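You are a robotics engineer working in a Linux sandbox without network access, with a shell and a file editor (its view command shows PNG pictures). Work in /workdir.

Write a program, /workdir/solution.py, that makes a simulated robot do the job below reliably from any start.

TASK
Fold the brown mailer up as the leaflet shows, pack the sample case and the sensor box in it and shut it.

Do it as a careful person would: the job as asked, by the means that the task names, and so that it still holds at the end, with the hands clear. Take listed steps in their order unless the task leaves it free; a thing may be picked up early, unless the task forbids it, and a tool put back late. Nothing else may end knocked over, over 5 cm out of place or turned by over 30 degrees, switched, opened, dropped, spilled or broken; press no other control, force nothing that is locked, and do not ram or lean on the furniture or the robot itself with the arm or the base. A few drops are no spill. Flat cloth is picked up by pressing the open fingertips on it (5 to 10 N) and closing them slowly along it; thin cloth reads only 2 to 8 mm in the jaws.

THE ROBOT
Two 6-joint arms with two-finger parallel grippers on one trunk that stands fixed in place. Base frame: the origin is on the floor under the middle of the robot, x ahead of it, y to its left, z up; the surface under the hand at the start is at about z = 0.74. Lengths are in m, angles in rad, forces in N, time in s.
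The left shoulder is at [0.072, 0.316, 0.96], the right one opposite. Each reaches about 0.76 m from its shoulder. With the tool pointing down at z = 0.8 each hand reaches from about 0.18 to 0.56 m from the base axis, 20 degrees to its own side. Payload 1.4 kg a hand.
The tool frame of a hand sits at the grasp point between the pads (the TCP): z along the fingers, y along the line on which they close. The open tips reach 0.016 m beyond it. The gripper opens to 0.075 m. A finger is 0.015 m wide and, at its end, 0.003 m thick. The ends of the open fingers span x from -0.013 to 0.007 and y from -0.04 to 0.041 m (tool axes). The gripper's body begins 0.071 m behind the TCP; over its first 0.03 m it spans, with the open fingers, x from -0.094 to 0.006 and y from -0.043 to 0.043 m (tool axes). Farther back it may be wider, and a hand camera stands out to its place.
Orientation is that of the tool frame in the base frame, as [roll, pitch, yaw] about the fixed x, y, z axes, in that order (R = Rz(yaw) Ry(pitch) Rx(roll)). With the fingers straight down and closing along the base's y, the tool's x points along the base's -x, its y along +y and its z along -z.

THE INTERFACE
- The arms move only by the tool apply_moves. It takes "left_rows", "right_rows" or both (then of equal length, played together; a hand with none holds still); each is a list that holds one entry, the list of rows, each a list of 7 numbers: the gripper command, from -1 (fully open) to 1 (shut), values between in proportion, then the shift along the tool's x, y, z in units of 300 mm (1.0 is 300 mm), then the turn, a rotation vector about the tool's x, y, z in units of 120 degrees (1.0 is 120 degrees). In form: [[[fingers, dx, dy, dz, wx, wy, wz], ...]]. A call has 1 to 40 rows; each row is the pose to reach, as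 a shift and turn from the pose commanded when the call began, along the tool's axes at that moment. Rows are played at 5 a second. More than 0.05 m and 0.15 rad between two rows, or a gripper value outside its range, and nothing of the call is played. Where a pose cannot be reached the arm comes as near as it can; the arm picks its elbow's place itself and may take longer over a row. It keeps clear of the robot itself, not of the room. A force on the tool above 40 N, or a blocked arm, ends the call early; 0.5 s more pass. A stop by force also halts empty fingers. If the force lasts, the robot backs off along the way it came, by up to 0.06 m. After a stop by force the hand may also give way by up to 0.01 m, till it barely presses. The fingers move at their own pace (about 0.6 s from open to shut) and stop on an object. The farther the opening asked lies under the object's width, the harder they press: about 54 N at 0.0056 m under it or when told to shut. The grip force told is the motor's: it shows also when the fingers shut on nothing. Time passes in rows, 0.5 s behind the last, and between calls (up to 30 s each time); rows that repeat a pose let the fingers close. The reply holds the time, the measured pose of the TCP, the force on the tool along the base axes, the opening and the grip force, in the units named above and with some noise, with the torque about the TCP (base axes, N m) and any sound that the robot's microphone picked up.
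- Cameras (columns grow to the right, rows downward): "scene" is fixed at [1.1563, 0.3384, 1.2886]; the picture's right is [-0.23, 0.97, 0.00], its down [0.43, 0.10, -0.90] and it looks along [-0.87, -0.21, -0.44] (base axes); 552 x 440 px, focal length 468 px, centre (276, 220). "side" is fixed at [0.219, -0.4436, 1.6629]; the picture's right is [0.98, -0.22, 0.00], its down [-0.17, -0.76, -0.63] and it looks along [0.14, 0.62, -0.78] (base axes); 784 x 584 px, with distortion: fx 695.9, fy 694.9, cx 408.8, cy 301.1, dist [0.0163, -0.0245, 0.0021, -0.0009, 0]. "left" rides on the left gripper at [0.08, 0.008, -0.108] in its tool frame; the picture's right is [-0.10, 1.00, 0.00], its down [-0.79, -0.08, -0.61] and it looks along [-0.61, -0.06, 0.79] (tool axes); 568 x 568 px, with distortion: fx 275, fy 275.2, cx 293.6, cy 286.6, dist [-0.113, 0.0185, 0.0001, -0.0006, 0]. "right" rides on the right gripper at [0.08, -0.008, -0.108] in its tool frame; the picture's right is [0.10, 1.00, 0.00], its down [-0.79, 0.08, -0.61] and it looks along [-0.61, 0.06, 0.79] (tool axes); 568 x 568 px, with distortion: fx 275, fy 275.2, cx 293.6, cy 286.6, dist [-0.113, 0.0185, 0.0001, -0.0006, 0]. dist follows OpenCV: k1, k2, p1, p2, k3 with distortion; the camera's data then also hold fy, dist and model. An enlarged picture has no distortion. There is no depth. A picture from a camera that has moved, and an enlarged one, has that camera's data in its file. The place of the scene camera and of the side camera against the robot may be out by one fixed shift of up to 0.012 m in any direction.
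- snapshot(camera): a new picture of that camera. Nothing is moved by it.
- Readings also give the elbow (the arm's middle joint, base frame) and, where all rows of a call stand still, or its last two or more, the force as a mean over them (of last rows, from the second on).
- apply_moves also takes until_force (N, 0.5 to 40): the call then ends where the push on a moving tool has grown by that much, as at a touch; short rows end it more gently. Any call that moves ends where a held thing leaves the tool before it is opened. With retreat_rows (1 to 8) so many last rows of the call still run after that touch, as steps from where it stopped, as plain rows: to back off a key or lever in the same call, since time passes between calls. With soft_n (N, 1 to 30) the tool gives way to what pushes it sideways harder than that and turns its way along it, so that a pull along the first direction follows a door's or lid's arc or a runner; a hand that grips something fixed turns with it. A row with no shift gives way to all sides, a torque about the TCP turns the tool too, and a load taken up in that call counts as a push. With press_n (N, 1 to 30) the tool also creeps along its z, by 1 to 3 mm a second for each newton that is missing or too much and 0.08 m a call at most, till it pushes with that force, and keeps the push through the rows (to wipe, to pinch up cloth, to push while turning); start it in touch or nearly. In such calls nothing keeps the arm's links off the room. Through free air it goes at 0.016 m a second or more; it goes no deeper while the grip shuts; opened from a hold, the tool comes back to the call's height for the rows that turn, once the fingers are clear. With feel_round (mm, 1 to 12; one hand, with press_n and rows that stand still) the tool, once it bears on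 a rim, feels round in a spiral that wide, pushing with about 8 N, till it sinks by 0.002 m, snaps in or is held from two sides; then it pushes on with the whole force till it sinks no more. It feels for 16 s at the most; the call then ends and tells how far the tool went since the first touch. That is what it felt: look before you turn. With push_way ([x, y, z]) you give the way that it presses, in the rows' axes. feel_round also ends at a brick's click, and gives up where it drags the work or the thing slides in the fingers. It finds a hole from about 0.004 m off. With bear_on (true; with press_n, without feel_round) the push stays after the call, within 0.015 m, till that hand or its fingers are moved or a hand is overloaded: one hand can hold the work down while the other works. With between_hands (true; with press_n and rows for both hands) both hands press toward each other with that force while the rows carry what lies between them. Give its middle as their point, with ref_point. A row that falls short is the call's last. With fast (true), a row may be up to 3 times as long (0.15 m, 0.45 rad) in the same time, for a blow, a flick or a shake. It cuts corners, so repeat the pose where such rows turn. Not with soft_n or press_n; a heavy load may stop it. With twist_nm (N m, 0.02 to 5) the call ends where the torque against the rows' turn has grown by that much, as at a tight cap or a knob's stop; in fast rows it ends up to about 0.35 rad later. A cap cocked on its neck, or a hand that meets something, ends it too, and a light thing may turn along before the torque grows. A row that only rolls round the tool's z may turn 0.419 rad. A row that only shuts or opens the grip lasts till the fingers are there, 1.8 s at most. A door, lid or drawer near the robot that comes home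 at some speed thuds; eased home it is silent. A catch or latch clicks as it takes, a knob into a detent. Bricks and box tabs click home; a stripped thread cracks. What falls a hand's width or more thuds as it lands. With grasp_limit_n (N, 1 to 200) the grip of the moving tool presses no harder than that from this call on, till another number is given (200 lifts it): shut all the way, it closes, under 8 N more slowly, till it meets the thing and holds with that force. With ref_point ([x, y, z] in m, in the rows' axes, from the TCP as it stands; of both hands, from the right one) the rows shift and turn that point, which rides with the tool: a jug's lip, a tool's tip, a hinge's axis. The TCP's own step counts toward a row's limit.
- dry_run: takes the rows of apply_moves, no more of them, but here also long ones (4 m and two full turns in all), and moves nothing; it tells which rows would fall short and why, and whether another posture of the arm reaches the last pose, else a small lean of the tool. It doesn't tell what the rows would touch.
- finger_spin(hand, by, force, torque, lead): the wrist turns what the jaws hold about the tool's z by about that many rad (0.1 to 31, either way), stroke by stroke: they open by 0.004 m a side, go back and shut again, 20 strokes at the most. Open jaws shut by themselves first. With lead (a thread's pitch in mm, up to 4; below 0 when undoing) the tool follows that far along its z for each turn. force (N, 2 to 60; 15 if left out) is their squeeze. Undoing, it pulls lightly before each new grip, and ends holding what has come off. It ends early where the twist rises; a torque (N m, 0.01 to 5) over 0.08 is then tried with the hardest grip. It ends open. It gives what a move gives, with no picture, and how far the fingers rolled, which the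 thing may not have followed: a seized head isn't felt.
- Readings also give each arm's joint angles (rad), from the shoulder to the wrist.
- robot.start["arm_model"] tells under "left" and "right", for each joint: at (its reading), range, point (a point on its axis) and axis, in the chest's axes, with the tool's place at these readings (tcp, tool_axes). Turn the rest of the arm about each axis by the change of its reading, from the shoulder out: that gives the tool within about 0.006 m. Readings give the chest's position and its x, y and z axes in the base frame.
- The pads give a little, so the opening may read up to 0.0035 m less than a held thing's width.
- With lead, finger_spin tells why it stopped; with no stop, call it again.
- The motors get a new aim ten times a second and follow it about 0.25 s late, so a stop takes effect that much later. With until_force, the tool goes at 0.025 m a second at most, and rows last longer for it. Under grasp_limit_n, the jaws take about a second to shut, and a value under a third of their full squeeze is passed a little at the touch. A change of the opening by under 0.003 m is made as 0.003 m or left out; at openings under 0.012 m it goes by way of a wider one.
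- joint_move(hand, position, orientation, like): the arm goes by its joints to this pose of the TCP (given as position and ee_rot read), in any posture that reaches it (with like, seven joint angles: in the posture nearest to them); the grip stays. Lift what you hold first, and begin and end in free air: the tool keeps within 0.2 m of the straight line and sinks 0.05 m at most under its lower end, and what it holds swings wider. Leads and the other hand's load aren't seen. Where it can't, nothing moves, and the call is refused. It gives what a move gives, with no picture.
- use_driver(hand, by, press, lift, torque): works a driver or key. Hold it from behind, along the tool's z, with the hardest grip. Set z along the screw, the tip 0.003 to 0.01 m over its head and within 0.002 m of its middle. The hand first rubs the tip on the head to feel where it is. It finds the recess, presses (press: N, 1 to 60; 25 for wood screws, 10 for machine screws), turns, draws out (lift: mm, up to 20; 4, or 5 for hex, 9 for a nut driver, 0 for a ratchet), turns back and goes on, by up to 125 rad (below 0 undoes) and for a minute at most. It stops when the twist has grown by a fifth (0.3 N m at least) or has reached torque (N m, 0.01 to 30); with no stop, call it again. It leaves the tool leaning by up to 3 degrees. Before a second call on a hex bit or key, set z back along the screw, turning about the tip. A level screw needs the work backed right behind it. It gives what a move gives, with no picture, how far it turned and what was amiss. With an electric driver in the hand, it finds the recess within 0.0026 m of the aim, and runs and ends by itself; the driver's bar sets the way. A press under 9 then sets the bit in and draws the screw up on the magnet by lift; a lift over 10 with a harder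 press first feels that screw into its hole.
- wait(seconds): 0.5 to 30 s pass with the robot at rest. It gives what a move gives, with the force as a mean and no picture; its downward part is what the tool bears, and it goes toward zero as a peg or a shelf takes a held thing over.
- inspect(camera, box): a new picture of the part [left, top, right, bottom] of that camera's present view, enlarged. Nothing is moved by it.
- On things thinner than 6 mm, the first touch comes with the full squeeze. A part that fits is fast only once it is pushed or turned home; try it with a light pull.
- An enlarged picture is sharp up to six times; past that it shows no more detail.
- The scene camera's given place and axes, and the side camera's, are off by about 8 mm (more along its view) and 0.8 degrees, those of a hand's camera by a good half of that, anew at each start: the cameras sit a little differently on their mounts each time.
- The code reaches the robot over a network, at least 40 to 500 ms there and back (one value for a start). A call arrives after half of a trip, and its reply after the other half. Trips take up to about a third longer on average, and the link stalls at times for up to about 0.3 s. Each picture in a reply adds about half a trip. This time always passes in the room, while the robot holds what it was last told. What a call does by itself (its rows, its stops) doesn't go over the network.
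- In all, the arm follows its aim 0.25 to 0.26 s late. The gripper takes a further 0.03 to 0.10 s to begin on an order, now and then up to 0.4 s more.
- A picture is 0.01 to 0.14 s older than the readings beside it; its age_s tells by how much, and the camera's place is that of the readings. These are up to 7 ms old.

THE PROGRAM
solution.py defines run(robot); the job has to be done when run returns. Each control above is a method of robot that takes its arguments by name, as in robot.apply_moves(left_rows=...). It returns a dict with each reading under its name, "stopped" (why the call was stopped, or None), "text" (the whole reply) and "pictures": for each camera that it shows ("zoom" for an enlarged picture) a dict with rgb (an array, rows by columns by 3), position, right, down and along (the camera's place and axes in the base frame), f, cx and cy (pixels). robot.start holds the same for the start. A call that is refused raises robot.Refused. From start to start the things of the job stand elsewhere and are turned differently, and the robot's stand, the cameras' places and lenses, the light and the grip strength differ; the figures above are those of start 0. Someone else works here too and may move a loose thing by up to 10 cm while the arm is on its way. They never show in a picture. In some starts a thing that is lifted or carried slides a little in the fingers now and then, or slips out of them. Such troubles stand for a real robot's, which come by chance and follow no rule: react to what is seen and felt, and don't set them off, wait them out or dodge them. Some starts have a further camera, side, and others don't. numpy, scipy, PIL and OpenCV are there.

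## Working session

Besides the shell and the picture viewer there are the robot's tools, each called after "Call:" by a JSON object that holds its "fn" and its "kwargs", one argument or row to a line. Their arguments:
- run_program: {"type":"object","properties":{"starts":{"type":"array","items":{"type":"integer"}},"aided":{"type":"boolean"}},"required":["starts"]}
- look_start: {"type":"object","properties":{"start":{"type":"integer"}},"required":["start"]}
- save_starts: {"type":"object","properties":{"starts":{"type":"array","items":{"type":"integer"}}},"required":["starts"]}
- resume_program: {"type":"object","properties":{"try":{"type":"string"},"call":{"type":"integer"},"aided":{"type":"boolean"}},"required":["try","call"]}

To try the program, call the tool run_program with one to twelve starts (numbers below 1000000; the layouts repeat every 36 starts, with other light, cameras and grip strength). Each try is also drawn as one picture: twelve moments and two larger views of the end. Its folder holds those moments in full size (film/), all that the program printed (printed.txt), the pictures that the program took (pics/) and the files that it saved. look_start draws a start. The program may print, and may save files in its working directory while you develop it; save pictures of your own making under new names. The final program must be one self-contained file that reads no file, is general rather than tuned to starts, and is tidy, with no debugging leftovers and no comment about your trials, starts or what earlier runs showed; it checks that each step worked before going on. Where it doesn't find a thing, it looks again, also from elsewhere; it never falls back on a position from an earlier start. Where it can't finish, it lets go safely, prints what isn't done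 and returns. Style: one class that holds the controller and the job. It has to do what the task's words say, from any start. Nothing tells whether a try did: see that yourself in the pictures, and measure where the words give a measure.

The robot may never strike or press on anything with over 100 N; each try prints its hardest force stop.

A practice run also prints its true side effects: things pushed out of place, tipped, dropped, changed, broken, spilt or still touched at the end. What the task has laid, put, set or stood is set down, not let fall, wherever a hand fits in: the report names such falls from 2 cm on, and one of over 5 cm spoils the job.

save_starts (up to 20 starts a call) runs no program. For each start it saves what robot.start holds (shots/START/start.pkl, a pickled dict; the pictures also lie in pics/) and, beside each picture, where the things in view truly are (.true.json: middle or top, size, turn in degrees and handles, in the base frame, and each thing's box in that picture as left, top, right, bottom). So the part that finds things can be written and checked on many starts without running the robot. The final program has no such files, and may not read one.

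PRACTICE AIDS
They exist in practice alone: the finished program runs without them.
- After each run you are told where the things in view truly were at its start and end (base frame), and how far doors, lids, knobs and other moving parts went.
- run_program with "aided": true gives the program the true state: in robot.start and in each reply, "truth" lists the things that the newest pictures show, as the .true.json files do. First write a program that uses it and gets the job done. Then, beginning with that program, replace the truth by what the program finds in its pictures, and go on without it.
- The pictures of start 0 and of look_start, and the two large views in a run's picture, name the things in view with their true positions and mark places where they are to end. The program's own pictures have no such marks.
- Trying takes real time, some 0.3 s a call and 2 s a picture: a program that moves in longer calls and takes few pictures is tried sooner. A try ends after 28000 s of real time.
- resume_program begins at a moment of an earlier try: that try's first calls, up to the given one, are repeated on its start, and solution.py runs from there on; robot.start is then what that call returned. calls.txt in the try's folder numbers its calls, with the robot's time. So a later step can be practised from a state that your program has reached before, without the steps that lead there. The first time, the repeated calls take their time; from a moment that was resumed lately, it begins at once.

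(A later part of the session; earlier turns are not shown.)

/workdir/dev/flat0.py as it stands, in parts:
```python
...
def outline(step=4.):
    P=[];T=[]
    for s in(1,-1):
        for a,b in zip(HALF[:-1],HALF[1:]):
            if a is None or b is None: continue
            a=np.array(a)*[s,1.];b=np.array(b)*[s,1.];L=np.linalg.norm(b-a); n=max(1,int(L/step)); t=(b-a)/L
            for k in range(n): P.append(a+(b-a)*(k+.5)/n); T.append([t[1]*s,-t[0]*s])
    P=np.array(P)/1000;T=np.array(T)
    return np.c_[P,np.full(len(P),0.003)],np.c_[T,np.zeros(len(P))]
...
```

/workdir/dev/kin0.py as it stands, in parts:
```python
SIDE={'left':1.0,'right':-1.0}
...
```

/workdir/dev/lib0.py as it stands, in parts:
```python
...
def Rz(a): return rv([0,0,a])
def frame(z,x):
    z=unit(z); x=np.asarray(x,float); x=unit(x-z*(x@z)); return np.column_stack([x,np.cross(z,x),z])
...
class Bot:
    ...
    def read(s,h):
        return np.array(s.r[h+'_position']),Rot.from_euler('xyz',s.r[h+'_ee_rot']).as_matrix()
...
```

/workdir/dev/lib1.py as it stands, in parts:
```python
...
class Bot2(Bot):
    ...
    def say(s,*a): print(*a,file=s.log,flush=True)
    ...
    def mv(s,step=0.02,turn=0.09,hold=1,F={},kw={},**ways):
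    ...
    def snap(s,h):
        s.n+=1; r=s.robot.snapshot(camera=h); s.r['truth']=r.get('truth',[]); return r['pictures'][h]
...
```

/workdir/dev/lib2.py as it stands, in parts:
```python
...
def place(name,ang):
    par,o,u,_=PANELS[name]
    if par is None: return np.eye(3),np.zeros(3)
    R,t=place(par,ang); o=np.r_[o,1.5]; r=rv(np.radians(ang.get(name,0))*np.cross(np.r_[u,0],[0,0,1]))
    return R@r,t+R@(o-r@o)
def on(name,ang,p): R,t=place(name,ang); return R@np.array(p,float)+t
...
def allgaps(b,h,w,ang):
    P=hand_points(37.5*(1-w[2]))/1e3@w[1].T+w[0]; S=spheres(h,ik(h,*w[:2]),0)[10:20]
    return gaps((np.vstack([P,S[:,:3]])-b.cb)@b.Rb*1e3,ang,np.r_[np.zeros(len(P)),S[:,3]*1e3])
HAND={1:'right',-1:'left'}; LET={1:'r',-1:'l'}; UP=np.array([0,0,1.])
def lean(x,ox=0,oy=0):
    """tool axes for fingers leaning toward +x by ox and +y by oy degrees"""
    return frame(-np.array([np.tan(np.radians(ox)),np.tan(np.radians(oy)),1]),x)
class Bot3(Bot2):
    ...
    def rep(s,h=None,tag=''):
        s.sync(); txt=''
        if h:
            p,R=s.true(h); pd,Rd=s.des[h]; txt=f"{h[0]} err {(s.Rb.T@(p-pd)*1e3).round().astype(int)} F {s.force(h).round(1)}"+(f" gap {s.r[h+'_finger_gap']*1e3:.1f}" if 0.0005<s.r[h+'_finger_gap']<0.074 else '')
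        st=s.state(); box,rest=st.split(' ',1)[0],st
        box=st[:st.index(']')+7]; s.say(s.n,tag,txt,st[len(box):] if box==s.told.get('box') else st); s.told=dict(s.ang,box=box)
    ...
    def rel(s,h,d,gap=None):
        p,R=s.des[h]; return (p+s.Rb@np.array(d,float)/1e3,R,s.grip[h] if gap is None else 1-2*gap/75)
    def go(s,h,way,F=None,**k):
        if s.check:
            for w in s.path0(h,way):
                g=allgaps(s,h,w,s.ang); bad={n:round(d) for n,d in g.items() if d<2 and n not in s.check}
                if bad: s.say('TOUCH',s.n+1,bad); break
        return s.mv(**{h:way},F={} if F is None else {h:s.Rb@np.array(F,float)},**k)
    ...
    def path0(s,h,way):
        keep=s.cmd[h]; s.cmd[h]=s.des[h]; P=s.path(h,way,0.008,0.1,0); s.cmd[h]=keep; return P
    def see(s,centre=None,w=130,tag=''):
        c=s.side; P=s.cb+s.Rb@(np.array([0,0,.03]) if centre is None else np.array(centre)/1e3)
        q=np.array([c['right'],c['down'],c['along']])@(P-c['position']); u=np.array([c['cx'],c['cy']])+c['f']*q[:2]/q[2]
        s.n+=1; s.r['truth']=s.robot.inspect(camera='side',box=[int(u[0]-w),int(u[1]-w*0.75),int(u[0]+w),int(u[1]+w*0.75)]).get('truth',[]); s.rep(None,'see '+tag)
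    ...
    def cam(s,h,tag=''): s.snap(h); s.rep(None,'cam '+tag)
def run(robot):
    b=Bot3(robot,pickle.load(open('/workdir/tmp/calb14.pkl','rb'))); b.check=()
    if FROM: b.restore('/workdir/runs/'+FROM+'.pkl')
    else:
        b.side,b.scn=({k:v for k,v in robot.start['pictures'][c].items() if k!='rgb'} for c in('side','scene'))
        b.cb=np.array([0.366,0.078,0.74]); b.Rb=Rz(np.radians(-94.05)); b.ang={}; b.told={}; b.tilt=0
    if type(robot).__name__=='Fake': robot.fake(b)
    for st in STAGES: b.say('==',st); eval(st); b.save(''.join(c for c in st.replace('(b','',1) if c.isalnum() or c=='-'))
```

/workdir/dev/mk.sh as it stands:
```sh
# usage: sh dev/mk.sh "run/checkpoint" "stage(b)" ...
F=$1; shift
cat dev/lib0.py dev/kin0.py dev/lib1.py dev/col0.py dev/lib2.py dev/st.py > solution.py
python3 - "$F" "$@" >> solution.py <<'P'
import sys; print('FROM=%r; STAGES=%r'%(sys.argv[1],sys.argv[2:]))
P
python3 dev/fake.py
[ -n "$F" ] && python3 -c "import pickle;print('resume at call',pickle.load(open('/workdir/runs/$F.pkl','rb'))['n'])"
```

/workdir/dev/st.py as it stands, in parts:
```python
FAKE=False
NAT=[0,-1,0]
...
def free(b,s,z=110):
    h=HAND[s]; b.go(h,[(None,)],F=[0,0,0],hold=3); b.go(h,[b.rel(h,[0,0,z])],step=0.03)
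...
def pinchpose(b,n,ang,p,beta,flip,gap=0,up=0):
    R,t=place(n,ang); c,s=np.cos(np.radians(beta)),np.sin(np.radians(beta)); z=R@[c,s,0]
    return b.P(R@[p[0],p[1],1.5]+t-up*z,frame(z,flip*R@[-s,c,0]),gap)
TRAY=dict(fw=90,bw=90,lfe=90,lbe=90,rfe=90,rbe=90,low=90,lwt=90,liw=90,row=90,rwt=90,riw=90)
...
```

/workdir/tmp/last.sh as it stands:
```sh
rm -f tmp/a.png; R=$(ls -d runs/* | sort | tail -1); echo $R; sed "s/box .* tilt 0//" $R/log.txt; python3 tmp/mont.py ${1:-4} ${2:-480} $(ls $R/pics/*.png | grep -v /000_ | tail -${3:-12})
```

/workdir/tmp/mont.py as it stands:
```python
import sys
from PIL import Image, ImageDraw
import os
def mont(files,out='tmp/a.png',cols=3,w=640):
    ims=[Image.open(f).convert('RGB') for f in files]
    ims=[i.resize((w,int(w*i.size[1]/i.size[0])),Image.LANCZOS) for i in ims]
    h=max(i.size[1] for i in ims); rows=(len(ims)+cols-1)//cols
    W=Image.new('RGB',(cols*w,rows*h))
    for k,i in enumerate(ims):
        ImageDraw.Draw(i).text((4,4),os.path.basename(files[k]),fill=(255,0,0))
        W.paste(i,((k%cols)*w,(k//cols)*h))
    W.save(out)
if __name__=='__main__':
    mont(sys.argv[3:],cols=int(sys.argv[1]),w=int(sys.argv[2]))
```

View /workdir/tmp/a.png

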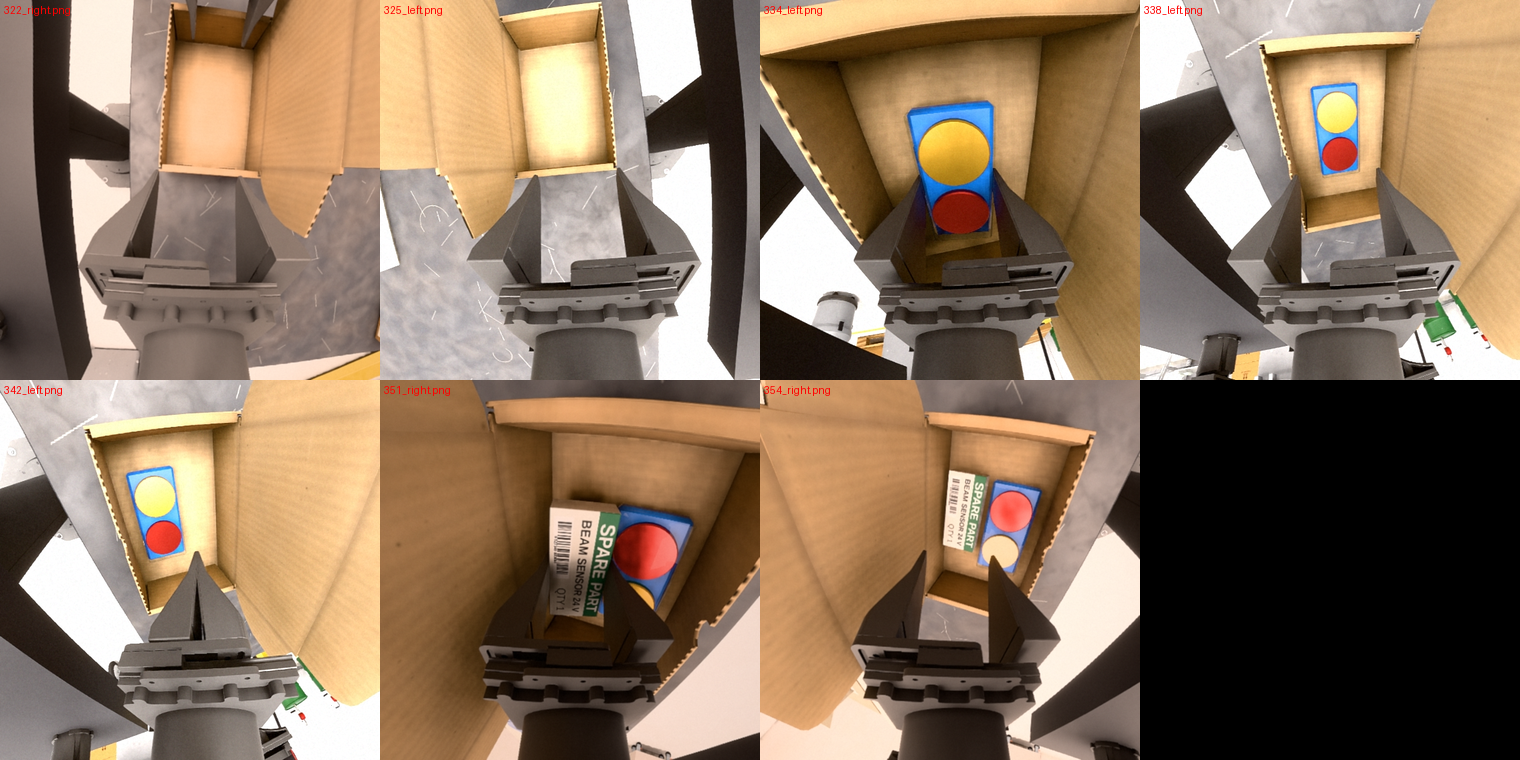

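```bash
cd /workdir; cat >> dev/st.py <<'E'
def flapcrease(b,A=80):
    h='right'; P=lambda f,gap=0,up=0:pinchpose(b,'flap',dict(TRAY,flap=f),(25,261+36),232,1,gap,up); b.check=('flap',)
    b.go(h,[P(0,50,60)],step=0.03); b.go(h,[P(0,50)],step=0.012); b.go(h,[P(0)],hold=4); b.snap(h); b.rep(h,'pinch')
    b.go(h,[P(f) for f in np.linspace(0,A,9)[1:]],step=0.008); b.see([0,30,150]); b.rep(h,'top')
    b.go(h,[P(f) for f in np.linspace(A,42,4)[1:]],step=0.01); b.go(h,[P(42,50)],hold=3); b.go(h,[P(42,50,50)]); b.see([0,30,150]); b.check=()
    if FAKE: b.ang['flap']=40
def both(b,f,**k):
    ways={HAND[s]:f(s) for s in(1,-1)}
    if b.check:
        for h,way in ways.items():
            for w in b.path0(h,way):
                bad={n:round(d) for n,d in allgaps(b,h,w,b.ang).items() if d<2 and n not in b.check}
                if bad: b.say('TOUCH',h,b.n+1,bad); break
    b.mv(**ways,**k)
def wingcrease(b,A=105):
    P=lambda s,f,gap=0,up=0:pinchpose(b,LET[s]+'lw',dict(TRAY,rlw=f,llw=f),(s*130,131+80),270-s*70,s,gap,up); b.check=('rlw','llw')
    both(b,lambda s:[P(s,0,50,55)],step=0.03); both(b,lambda s:[P(s,0,50)],step=0.012); both(b,lambda s:[P(s,0)],hold=4); b.see([0,30,120]); b.rep('left'); b.rep('right')
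    both(b,lambda s:[P(s,f) for f in np.linspace(0,A,10)[1:]],step=0.008); b.see([0,30,120]); b.rep('left'); b.rep('right')
    both(b,lambda s:[P(s,f) for f in np.linspace(A,55,5)[1:]],step=0.012); both(b,lambda s:[P(s,55,36)],hold=3); both(b,lambda s:[P(s,55,36,45)]); b.see([0,30,120]); b.check=()
    if FAKE: b.ang.update(rlw=53,llw=53)
def cornerpose(b,s,psi,phi,out=0,u=88,w=36,gap=44,gam=50):
    R,t=place('lid',dict(bw=90,lid=phi)); p,g=np.radians([psi,gam]); d=np.array([-0.89*s,0,0.46]); U=np.array([0,1.,0])
    T=frame(R@(np.cos(g)*d-np.sin(g)*U),R@(np.cos(g)*U+np.sin(g)*d)); sy=np.sign(T[:,1]@R[:,2])
    return b.P(R@([s*(97+w*np.cos(p)+1.5),131.4+u,1.5+w*np.sin(p)]-out*d)+t,T,gap,(6,sy*(gap/2+1),16))
def lower(b,A=62):
    b.check=('rlw','llw','lid'); C=lambda s,*a,**k:cornerpose(b,s,*a,**k)
    both(b,lambda s:[b.P([s*215,-20,190],lean(Rz(-s*0.9)@NAT,s*40,-10),44),C(s,50,0,40)],step=0.03); both(b,lambda s:[C(s,p,0) for p in(50,65,80,92,100)],step=0.006,F={'left':b.Rb@[2,0,0],'right':b.Rb@[-2,0,0]}); b.see([0,30,120]); b.rep('left'); b.rep('right')
    b.check=(); both(b,lambda s:[C(s,98,p) for p in(10,20,30)],step=0.006); b.see([0,30,120]); b.rep('left'); b.rep('right')
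    both(b,lambda s:[C(s,94,p,u=88+(p-30)/4) for p in(40,50,A)],step=0.006); b.see([0,30,120]); b.rep('left'); b.rep('right')
    both(b,lambda s:[C(s,90,50,8,u=96),b.rel(HAND[s],[s*70,10,60])],F={h:[0,0,0] for h in SIDE}); b.see([0,30,120])
    if FAKE: b.ang.update(rlw=90,llw=90,lid=40)
def tuckpose(b,al,phi,th,off=0,r=36,x=0):
    return b.P(on('flap',dict(bw=90,lid=phi,flap=al),[x,261.3+r,-off-1.5]),lean([1,0,0],12,-th),0)
def tuck(b):
    h='left'; R=lean([-1,0,0],-12,0); b.check=('table','bw'); b.go(h,[b.P([-120,110,170],R,0),b.P([-10,100,120],R,0),b.P([-10,95,20],R,0)]); b.go(h,[b.P([-10,88,4],R,0)],step=0.005); b.go(h,[(None,)],F=[0,0,-8],hold=3); b.rep(h,'stop')
    h='right'; a0,p0=b.ang['flap'],b.ang['lid']; T=lambda *a,**k:tuckpose(b,*a,**k); b.check=('flap',)
    b.go(h,[T(a0,p0,10,50),T(a0,p0,10,12)]); b.check=()
    b.go(h,[T(a0+(114-a0)*k,p0+(54-p0)*min(1,2*k),10+25*k) for k in np.linspace(0,1,8)],step=0.006,F=[0,3,-1]); b.see([0,0,80]); b.rep(h,'bent')
    b.go(h,[T(114,p,35) for p in(60,66,71)],step=0.005); b.see([0,0,80]); b.rep(h,'in')
    R=lean([1,0,0],12,-10); b.go(h,[b.rel(h,[0,-22,8]),b.P([0,-70,135],R,0),b.P([0,-48,125],R,0)],F=[0,0,0]); b.see([0,0,80])
    b.go(h,[b.P([0,-45,105],R,0),b.P([0,-52,68],R,0)],step=0.006,F=[0,0,-4]); b.go(h,[(None,)],F=[0,0,-12],hold=4); b.rep(h,'pressed')
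    free(b,1); free(b,-1); b.see([0,0,60]); b.cam('right')
E
sed -i 's/^def run(robot):/def run(robot):\n    global FAKE/' dev/lib2.py; sed -i '/^    global FAKE/d' dev/lib2.py
sh dev/mk.sh "046_start14/packall" "flapcrease(b)" "wingcrease(b)" "lower(b)" "tuck(b)"
```

```text
== flapcrease(b)
== wingcrease(b)
CLEARANCE 314 ((-0.052981482756545906), (18), (18))
CLEARANCE 316 ((-0.02855811182558851), (19), (19))
== lower(b)
== tuck(b)
TOUCH 330 {'lid': 1}
TOUCH 331 {'lid': -1}
CLEARANCE 332 ((-0.03857810451262568), (10), (25))
CLEARANCE 333 ((-0.041907704231898414), (9), (19))
CLEARANCE 335 ((-0.0014155992633051104), (8), (19))
CLEARANCE 337 ((-0.05717915796829315), (10), (19))
CLEARANCE 339 ((-0.04419488096405309), (11), (19))
CLEARANCE 340 ((0.0077670652434188026), (11), (17))
CLEARANCE 341 ((-0.003657218099549671), (11), (19))
CLEARANCE 342 ((-0.045864447351814996), (10), (19))
CLEARANCE 343 ((-0.022469562504686777), (9), (19))
CLEARANCE 344 ((-0.04424570272508234), (11), (19))

resume at call 299
```

```bash
cd /workdir; python3 - <<'E'
s=open('dev/st.py').read()
a=s.index("    both(b,lambda s:[P(s,f) for f in np.linspace(0,A,10)"); e=s.index("    if FAKE: b.ang.update(rlw=53")
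s=s[:a]+'''    for s in(1,-1):
        h=HAND[s]; b.go(h,[P(s,f) for f in np.linspace(0,A,10)[1:]],step=0.008); b.see([0,30,120]); b.rep(h); b.go(h,[P(s,f) for f in np.linspace(A,50,5)[1:]],step=0.012)
    both(b,lambda s:[P(s,52,36)],hold=3); both(b,lambda s:[P(s,52,36,45)]); b.see([0,30,120]); b.check=()
'''+s[e:]
a=s.index("    h='left'; R=lean([-1,0,0],-12,0)"); e=s.index("    h='right'; a0,p0")
s=s[:a]+'''    h='left'; R=lean(NAT,-38,0); b.check=('table',); b.go(h,[b.P([-170,100,120],R,0),b.P([-110,92,60],R,0),b.P([-55,88,15],R,0)]); b.go(h,[b.P([-55,75,3],R,0)],step=0.004); b.go(h,[(None,)],F=[0,0,-8],hold=3); b.rep(h,'stop')
'''+s[e:]
s=s.replace("r=36,x=0):","r=36,x=-25):").replace("lean([1,0,0],12,-th)","lean([1,0,0],20,-th)").replace("R=lean([1,0,0],12,-10)","R=lean([1,0,0],20,-10)")
open('dev/st.py','w').write(s)
E
sh dev/mk.sh "046_start14/packall" "flapcrease(b)" "wingcrease(b)" "lower(b)" "tuck(b)"
```

```text
== flapcrease(b)
== wingcrease(b)
== lower(b)
== tuck(b)
TOUCH 333 {'bw': 0, 'lid': 1, 'low': 2}
TOUCH 334 {'bw': 0, 'lid': 1, 'low': 2}

resume at call 299
```

Call:
{"fn": "resume_program", "kwargs": {
  "try": "046_start14",
  "call": 299,
  "aided": true
}}

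```text
start 14: the program crashed; ended at 626 s after 23 calls; force stops 0; side effects: none; picture: runs/047_start14/film.png
truly, at the start (base frame, m): brown mailer middle [0.366, 0.078, 0.741], turned -94.0 degrees; sample case middle [0.484, 0.337, 0.749], turned -36.0 degrees; brown mailer inside top [0.37, 0.078, 0.743], turned -94.0 degrees; sensor box middle [0.458, -0.275, 0.75], turned -55.0 degrees; brown mailer right wall top middle [0.352, -0.098, 0.741], turned to 0.0 degrees (shut 90.0, open 0.0); brown mailer right outer wall middle [0.355, -0.062, 0.741], turned to 0.0 degrees (shut 90.0, open 0.0); brown mailer right inner wall middle [0.349, -0.133, 0.741], turned to 0.0 degrees (shut 90.0, open 0.0); brown mailer right front ear middle [0.258, -0.049, 0.741], turned to -0.0 degrees (shut 90.0, open 0.0); brown mailer right back ear middle [0.453, -0.063, 0.741], turned to 0.0 degrees (shut 90.0, open 0.0); brown mailer front wall middle [0.267, 0.086, 0.741], turned to 0.0 degrees (shut 90.0, open 0.0); brown mailer back wall middle [0.465, 0.071, 0.741], turned to -0.0 degrees (shut 90.0, open 0.0); brown mailer right lid wing middle [0.554, -0.058, 0.741], turned to 0.0 degrees (shut 90.0, open 0.0); brown mailer left inner wall middle [0.382, 0.29, 0.741], turned to 0.0 degrees (shut 90.0, open 0.0); brown mailer lid middle [0.562, 0.063, 0.741], turned to -0.0 degrees (shut 90.0, open 0.0); brown mailer left front ear middle [0.278, 0.22, 0.741], turned to -0.0 degrees (shut 90.0, open 0.0); brown mailer left wall top middle [0.379, 0.255, 0.741], turned to 0.0 degrees (shut 90.0, open 0.0)
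truly, at the end (base frame, m): brown mailer middle [0.416, 0.01, 0.741], turned -91.0 degrees; sample case middle [0.389, 0.015, 0.752], turned -92.0 degrees; brown mailer inside top [0.42, 0.009, 0.743], turned -91.0 degrees; sensor box middle [0.45, 0.001, 0.753], turned 87.0 degrees; brown mailer right lid wing middle [0.463, -0.105, 0.873], turned to 49.0 degrees (shut 90.0, open 0.0); brown mailer left lid wing middle [0.467, 0.12, 0.873], turned to 52.9 degrees (shut 90.0, open 0.0); brown mailer left wall top middle [0.419, 0.115, 0.806], turned to 93.1 degrees (shut 90.0, open 0.0); brown mailer right wall top middle [0.413, -0.096, 0.806], turned to 93.7 degrees (shut 90.0, open 0.0); brown mailer left outer wall middle [0.419, 0.118, 0.774], turned to 89.6 degrees (shut 90.0, open 0.0); brown mailer left inner wall middle [0.419, 0.111, 0.774], turned to 86.3 degrees (shut 90.0, open 0.0); brown mailer right outer wall middle [0.413, -0.099, 0.774], turned to 89.6 degrees (shut 90.0, open 0.0); brown mailer right inner wall middle [0.413, -0.092, 0.774], turned to 85.7 degrees (shut 90.0, open 0.0); brown mailer left back ear middle [0.455, 0.114, 0.773], turned to 89.6 degrees (shut 90.0, open 0.0); brown mailer right back ear middle [0.45, -0.097, 0.773], turned to 89.6 degrees (shut 90.0, open 0.0); brown mailer right front ear middle [0.377, -0.095, 0.773], turned to 89.6 degrees (shut 90.0, open 0.0); brown mailer tuck flap middle [0.469, 0.008, 0.96], turned to 34.5 degrees (shut 90.0, open 0.0)
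truly, parts that move: brown mailer right wall top turns from 90 (shut) to 0 (open) degrees: 0 at the start, 0 to 94.9 on the way, 93.7 at the end; brown mailer right outer wall turns from 90 (shut) to 0 (open) degrees: 0 at the start, 0 to 89.7 on the way, 89.6 at the end; brown mailer right inner wall turns from 90 (shut) to 0 (open) degrees: 0 at the start, 0 to 85.7 on the way, 85.7 at the end; brown mailer right front ear turns from 90 (shut) to 0 (open) degrees: -0 at the start, -0 to 89.6 on the way, 89.6 at the end; brown mailer right back ear turns from 90 (shut) to 0 (open) degrees: 0 at the start, 0 to 89.6 on the way, 89.6 at the end; brown mailer front wall turns from 90 (shut) to 0 (open) degrees: 0 at the start, 0 to 89.4 on the way, 89.4 at the end; brown mailer back wall turns from 90 (shut) to 0 (open) degrees: -0 at the start, -0 to 90.8 on the way, 90.8 at the end; brown mailer right lid wing turns from 90 (shut) to 0 (open) degrees: 0 at the start, -1.4 to 104.6 on the way, 49 at the end
Traceback (most recent call last):
  File "solution.py", line 286, in run
    for st in STAGES: b.say('==',st); eval(st); b.save(''.join(c for c in st.replace('(b','',1) if c.isalnum() or c=='-'))
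                                      ~~~~^^^^
  File "<string>", line 1, in <module>
  File "solution.py", line 473, in lower
    both(b,lambda s:[b.P([s*215,-20,190],lean(Rz(-s*0.9)@NAT,s*40,-10),44),C(s,50,0,40)],step=0.03); both(b,lambda s:[C(s,p,0) for p in(50,65,80,92,100)],step=0.006,F={'left':b.Rb@[2,0,0],'right':b.Rb@[-2,0,0]}); b.see([0,30,120]); b.rep('left'); b.rep('right')
    ~~~~^^^^^^^^^^^^^^^^^^^^^^^^^^^^^^^^^^^^^^^^^^^^^^^^^^^^^^^^^^^^^^^^^^^^^^^^^^^^^^^^^^^^^^^^^^^
  File "solution.py", line 457, in both
    bad={n:round(d) for n,d in allgaps(b,h,w,b.ang).items() if d<2 and n not in b.check}
                               ~~~~~~~^^^^^^^^^^^^^
  File "solution.py", line 224, in allgaps
    P=hand_points(37.5*(1-w[2]))/1e3@w[1].T+w[0]; S=spheres(h,ik(h,*w[:2]),0)[10:20]
                                                    ~~~~~~~^^^^^^^^^^^^^^^^^^
  File "solution.py", line 172, in spheres
    p,R,ps,ax=fk(h,q,True)
              ~~^^^^^^^^^^
  File "solution.py", line 61, in fk
    r=rv(A[i]*(q[i]-Q0[i])); t=t+R@(P[i]-r@P[i]); R=R@r
               ~^^^
TypeError: 'NoneType' object is not subscriptable
```

```bash
cd /workdir; sh tmp/last.sh 4 420 16
```

```text
runs/047_start14
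== flapcrease(b)
303 pinch r err [ 0  0 -2] F [-0.8  0.4 -1.4] gap 2.2  
305 see   box [382.  10.] -90.0 lid=8 flap=70
305 top r err [-3 -3 -6] F [ 2.2 -2.   1.3] gap 2.2  
309 see   box [408.  13.] -90.0 lid=1 flap=35
CHECKPOINT flapcrease 309
== wingcrease(b)
313 see   box [408.  12.] -90.0 lid=-1
313  l err [ 0  0 -2] F [ 0.1 -0.   0.6] gap 2.2  
313  r err [-1 -1 -4] F [ 0.2 -0.2  0. ] gap 2.2  
315 see   box [409.  13.] -90.0 rlw=105
315  r err [ 1 -1 -6] F [ 0.4 -2.5  2.3] gap 2.2  
318 see   box [415.   4.] -89.0 tilt 1 rlw=52 llw=103
318  l err [ 3  0 -4] F [-1.2 -3.4  2.2] gap 2.2  tilt 1 
322 see   box [416.  10.] -91.0 rlw=49 llw=53
CHECKPOINT wingcrease 322
== lower(b)
```

View /workdir/tmp/a.png

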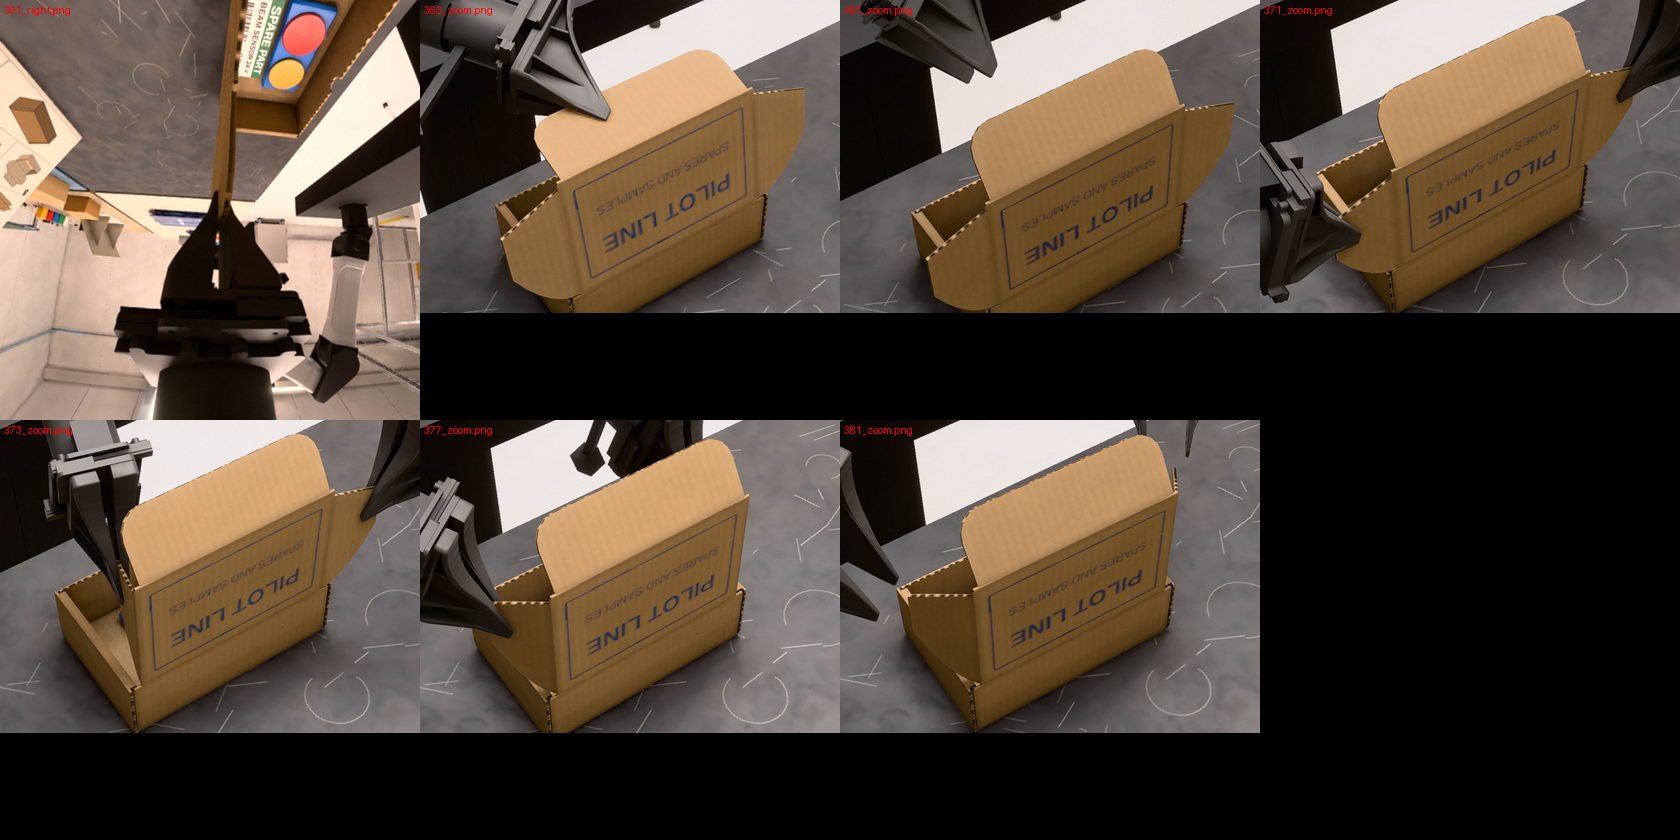

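```bash
cd /workdir; python3 - <<'E'
s=open('dev/st.py').read()
s=s.replace('''b.see([0,30,120]); b.rep('left'); b.rep('right')
    for s in(1,-1):
        h=HAND[s]; b.go(h,[P(s,f) for f in np.linspace(0,A,10)[1:]],step=0.008); b.see([0,30,120]); b.rep(h);''','''b.rep('left'); b.rep('right')
    c=b.cb,b.Rb=np.array([0.35,0,0.74]),Rz(-np.pi/2); both(b,lambda s:[P(s,0)],step=0.008,hold=2); b.see([0,30,120]); b.cb,b.Rb=c
    for s in(1,-1):
        h=HAND[s]; b.go(h,[P(s,f) for f in np.linspace(0,A,10)[1:]],step=0.008); b.see([0,30,120]); b.rep(h); b.cb,b.Rb=c;''')
s=s.replace("[C(s,p,0) for p in(50,65,80,92,100)]","[C(s,p,0,u=97) for p in(50,65,80,92,100)]").replace("[C(s,98,p) for p in(10,20,30)]","[C(s,98,p,u=97-p/3) for p in(10,20,30)]")
s=s.replace("def lower(b,A=62):\n    b.check=('rlw','llw','lid'); C=lambda s,*a,**k:cornerpose(b,s,*a,**k)","def lower(b,A=62):\n    b.check=('rlw','llw','lid'); c=b.cb,b.Rb\n    def C(s,*a,**k): b.cb,b.Rb=c; return cornerpose(b,s,*a,**k)")
open('dev/st.py','w').write(s)
E
sh dev/mk.sh "047_start14/flapcrease" "wingcrease(b)" "lower(b)" "tuck(b)"
```

```text
== wingcrease(b)
== lower(b)
== tuck(b)
TOUCH 334 {'bw': 1, 'low': 2}
TOUCH 335 {'bw': 1, 'low': 2}

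resume at call 309
```

Call:
{"fn": "resume_program", "kwargs": {
  "try": "047_start14",
  "call": 309,
  "aided": true
}}

```text
start 14: the program crashed; ended at 675 s after 30 calls; force stops 0; side effects: mailer front is still touched; mailer left dust is still touched; mailer left side is still touched; mailer lid is still touched; mailer flap is still touched; picture: runs/048_start14/film.png
truly, at the start (base frame, m): brown mailer middle [0.366, 0.078, 0.741], turned -94.0 degrees; sample case middle [0.484, 0.337, 0.749], turned -36.0 degrees; brown mailer inside top [0.37, 0.078, 0.743], turned -94.0 degrees; sensor box middle [0.458, -0.275, 0.75], turned -55.0 degrees; brown mailer right wall top middle [0.352, -0.098, 0.741], turned to 0.0 degrees (shut 90.0, open 0.0); brown mailer right outer wall middle [0.355, -0.062, 0.741], turned to 0.0 degrees (shut 90.0, open 0.0); brown mailer right inner wall middle [0.349, -0.133, 0.741], turned to 0.0 degrees (shut 90.0, open 0.0); brown mailer right front ear middle [0.258, -0.049, 0.741], turned to -0.0 degrees (shut 90.0, open 0.0); brown mailer right back ear middle [0.453, -0.063, 0.741], turned to 0.0 degrees (shut 90.0, open 0.0); brown mailer front wall middle [0.267, 0.086, 0.741], turned to 0.0 degrees (shut 90.0, open 0.0); brown mailer back wall middle [0.465, 0.071, 0.741], turned to -0.0 degrees (shut 90.0, open 0.0); brown mailer right lid wing middle [0.554, -0.058, 0.741], turned to 0.0 degrees (shut 90.0, open 0.0); brown mailer left inner wall middle [0.382, 0.29, 0.741], turned to 0.0 degrees (shut 90.0, open 0.0); brown mailer lid middle [0.562, 0.063, 0.741], turned to -0.0 degrees (shut 90.0, open 0.0); brown mailer left front ear middle [0.278, 0.22, 0.741], turned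 to -0.0 degrees (shut 90.0, open 0.0); brown mailer left wall top middle [0.379, 0.255, 0.741], turned to 0.0 degrees (shut 90.0, open 0.0)
truly, at the end (base frame, m): brown mailer middle [0.237, 0.004, 0.743], turned -88.0 degrees; sample case middle [0.211, 0.011, 0.75], turned -89.0 degrees; sensor box middle [0.273, -0.002, 0.76], turned 90.0 degrees; brown mailer tuck flap middle [0.189, 0.003, 0.931], turned to 38.7 degrees (shut 90.0, open 0.0); brown mailer lid middle [0.254, 0.005, 0.87], turned to 25.2 degrees (shut 90.0, open 0.0); brown mailer back wall middle [0.297, 0.006, 0.785], turned to 91.2 degrees (shut 90.0, open 0.0); brown mailer left inner wall middle [0.229, 0.105, 0.774], turned to 83.6 degrees (shut 90.0, open 0.0); brown mailer left outer wall middle [0.229, 0.113, 0.774], turned to 89.5 degrees (shut 90.0, open 0.0); brown mailer left lid wing middle [0.236, 0.118, 0.86], turned to 46.8 degrees (shut 90.0, open 0.0); brown mailer left wall top middle [0.224, 0.109, 0.806], turned to 95.7 degrees (shut 90.0, open 0.0); brown mailer left front ear middle [0.192, 0.108, 0.768], turned to 89.6 degrees (shut 90.0, open 0.0); brown mailer right lid wing middle [0.243, -0.109, 0.861], turned to 46.7 degrees (shut 90.0, open 0.0); brown mailer front wall middle [0.165, 0.002, 0.764], turned to 87.5 degrees (shut 90.0, open 0.0); brown mailer right wall top middle [0.231, -0.101, 0.807], turned to 95.4 degrees (shut 90.0, open 0.0); brown mailer right back ear middle [0.271, -0.1, 0.779], turned to 89.6 degrees (shut 90.0, open 0.0); brown mailer right inner wall middle [0.236, -0.098, 0.775], turned to 84.4 degrees (shut 90.0, open 0.0)
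truly, parts that move: brown mailer right wall top turns from 90 (shut) to 0 (open) degrees: 0 at the start, 0 to 95.6 on the way, 95.4 at the end; brown mailer right outer wall turns from 90 (shut) to 0 (open) degrees: 0 at the start, 0 to 89.6 on the way, 89.6 at the end; brown mailer right inner wall turns from 90 (shut) to 0 (open) degrees: 0 at the start, 0 to 85.7 on the way, 84.4 at the end; brown mailer right front ear turns from 90 (shut) to 0 (open) degrees: -0 at the start, -0 to 89.6 on the way, 89.6 at the end; brown mailer right back ear turns from 90 (shut) to 0 (open) degrees: 0 at the start, 0 to 89.6 on the way, 89.6 at the end; brown mailer front wall turns from 90 (shut) to 0 (open) degrees: 0 at the start, 0 to 89.4 on the way, 87.5 at the end; brown mailer back wall turns from 90 (shut) to 0 (open) degrees: -0 at the start, -0 to 91.2 on the way, 91.2 at the end; brown mailer right lid wing turns from 90 (shut) to 0 (open) degrees: 0 at the start, -1.4 to 104.8 on the way, 46.7 at the end
Traceback (most recent call last):
  File "solution.py", line 286, in run
    for st in STAGES: b.say('==',st); eval(st); b.save(''.join(c for c in st.replace('(b','',1) if c.isalnum() or c=='-'))
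                                      ~~~~^^^^
  File "<string>", line 1, in <module>
  File "solution.py", line 487, in tuck
    b.go(h,[T(114,p,35) for p in(60,66,71)],step=0.005); b.see([0,0,80]); b.rep(h,'in')
    ~~~~^^^^^^^^^^^^^^^^^^^^^^^^^^^^^^^^^^^^^^^^^^^^^^^
  File "solution.py", line 252, in go
    return s.mv(**{h:way},F={} if F is None else {h:s.Rb@np.array(F,float)},**k)
           ~~~~^^^^^^^^^^^^^^^^^^^^^^^^^^^^^^^^^^^^^^^^^^^^^^^^^^^^^^^^^^^^^^^^^
  File "solution.py", line 137, in mv
    assert 'out of reach' not in r['text']
           ^^^^^^^^^^^^^^^^^^^^^^^^^^^^^^^
AssertionError
```

```bash
cd /workdir; sh tmp/last.sh 4 420 10
```

```text
runs/048_start14
== wingcrease(b)
312  l err [ 0  0 -3] F [ 0.  -0.2  0.9] gap 2.2 box [409.  12.] -90.0 lid=-1
312  r err [-1 -1 -3] F [ 0.3 -0.3 -0.2] gap 2.2  
314 see   box [352.   1.] -90.0 tilt 1 
316 see   box [351.   2.] -90.0 rlw=105
316  r err [ 1  0 -5] F [ 0.3 -2.8  2.4] gap 2.2  
319 see   box [356. -10.] -89.0 tilt 1 rlw=52 llw=103
319  l err [ 4  0 -4] F [-1.3 -3.2  2.5] gap 2.2  tilt 1 
323 see   box [351.   0.] -91.0 rlw=49 llw=51
CHECKPOINT wingcrease 323
== lower(b)
326 see   box [324.   7.] -90.0 rlw=54 lid=4 llw=53
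326  l err [6 0 1] F [-0.   0.1  0.9] gap 44.0  
326  r err [-3  2  0] F [-0.9 -0.2  0.5] gap 44.0  
328 see   box [280.   7.] -90.0 
328  l err [5 1 6] F [ 0.5  0.  -0.5] gap 44.0  
328  r err [-4 -1  3] F [-1.2  0.3 -1. ] gap 44.0  
330 see   box [245.   4.] -89.0 lid=2
330  l err [ 3 -3  0] F [1.  0.5 0.2] gap 44.0  
330  r err [-3 -3 -1] F [-1.5  0.7 -1.1] gap 44.0  
332 see    
CHECKPOINT lower 332
== tuck(b)
TOUCH 333 {'llw': -1}
TOUCH 334 {'bw': 1, 'low': 2}
TOUCH 335 {'bw': 1, 'low': 2}
335 stop l err [-3  1 -2] F [  2.6  -0.2 -10.4]  
CLEARBODY 337 right -5
338 see   box [237.   4.] -88.0 tilt 9 rwt=96 rlw=49 liw=84 lid=25 lwt=96 llw=48 flap=38 fw=88
338 bent r err [-5 32 62] F [ -6.    5.2 -19.2]  tilt 9 
CLEARBODY 339 right -32
   > right hand out of reach, approached as far as the arm can: row 3 (row 3: the arm would meet the robot's body; short by 0.004 m and 0.0 rad)
```

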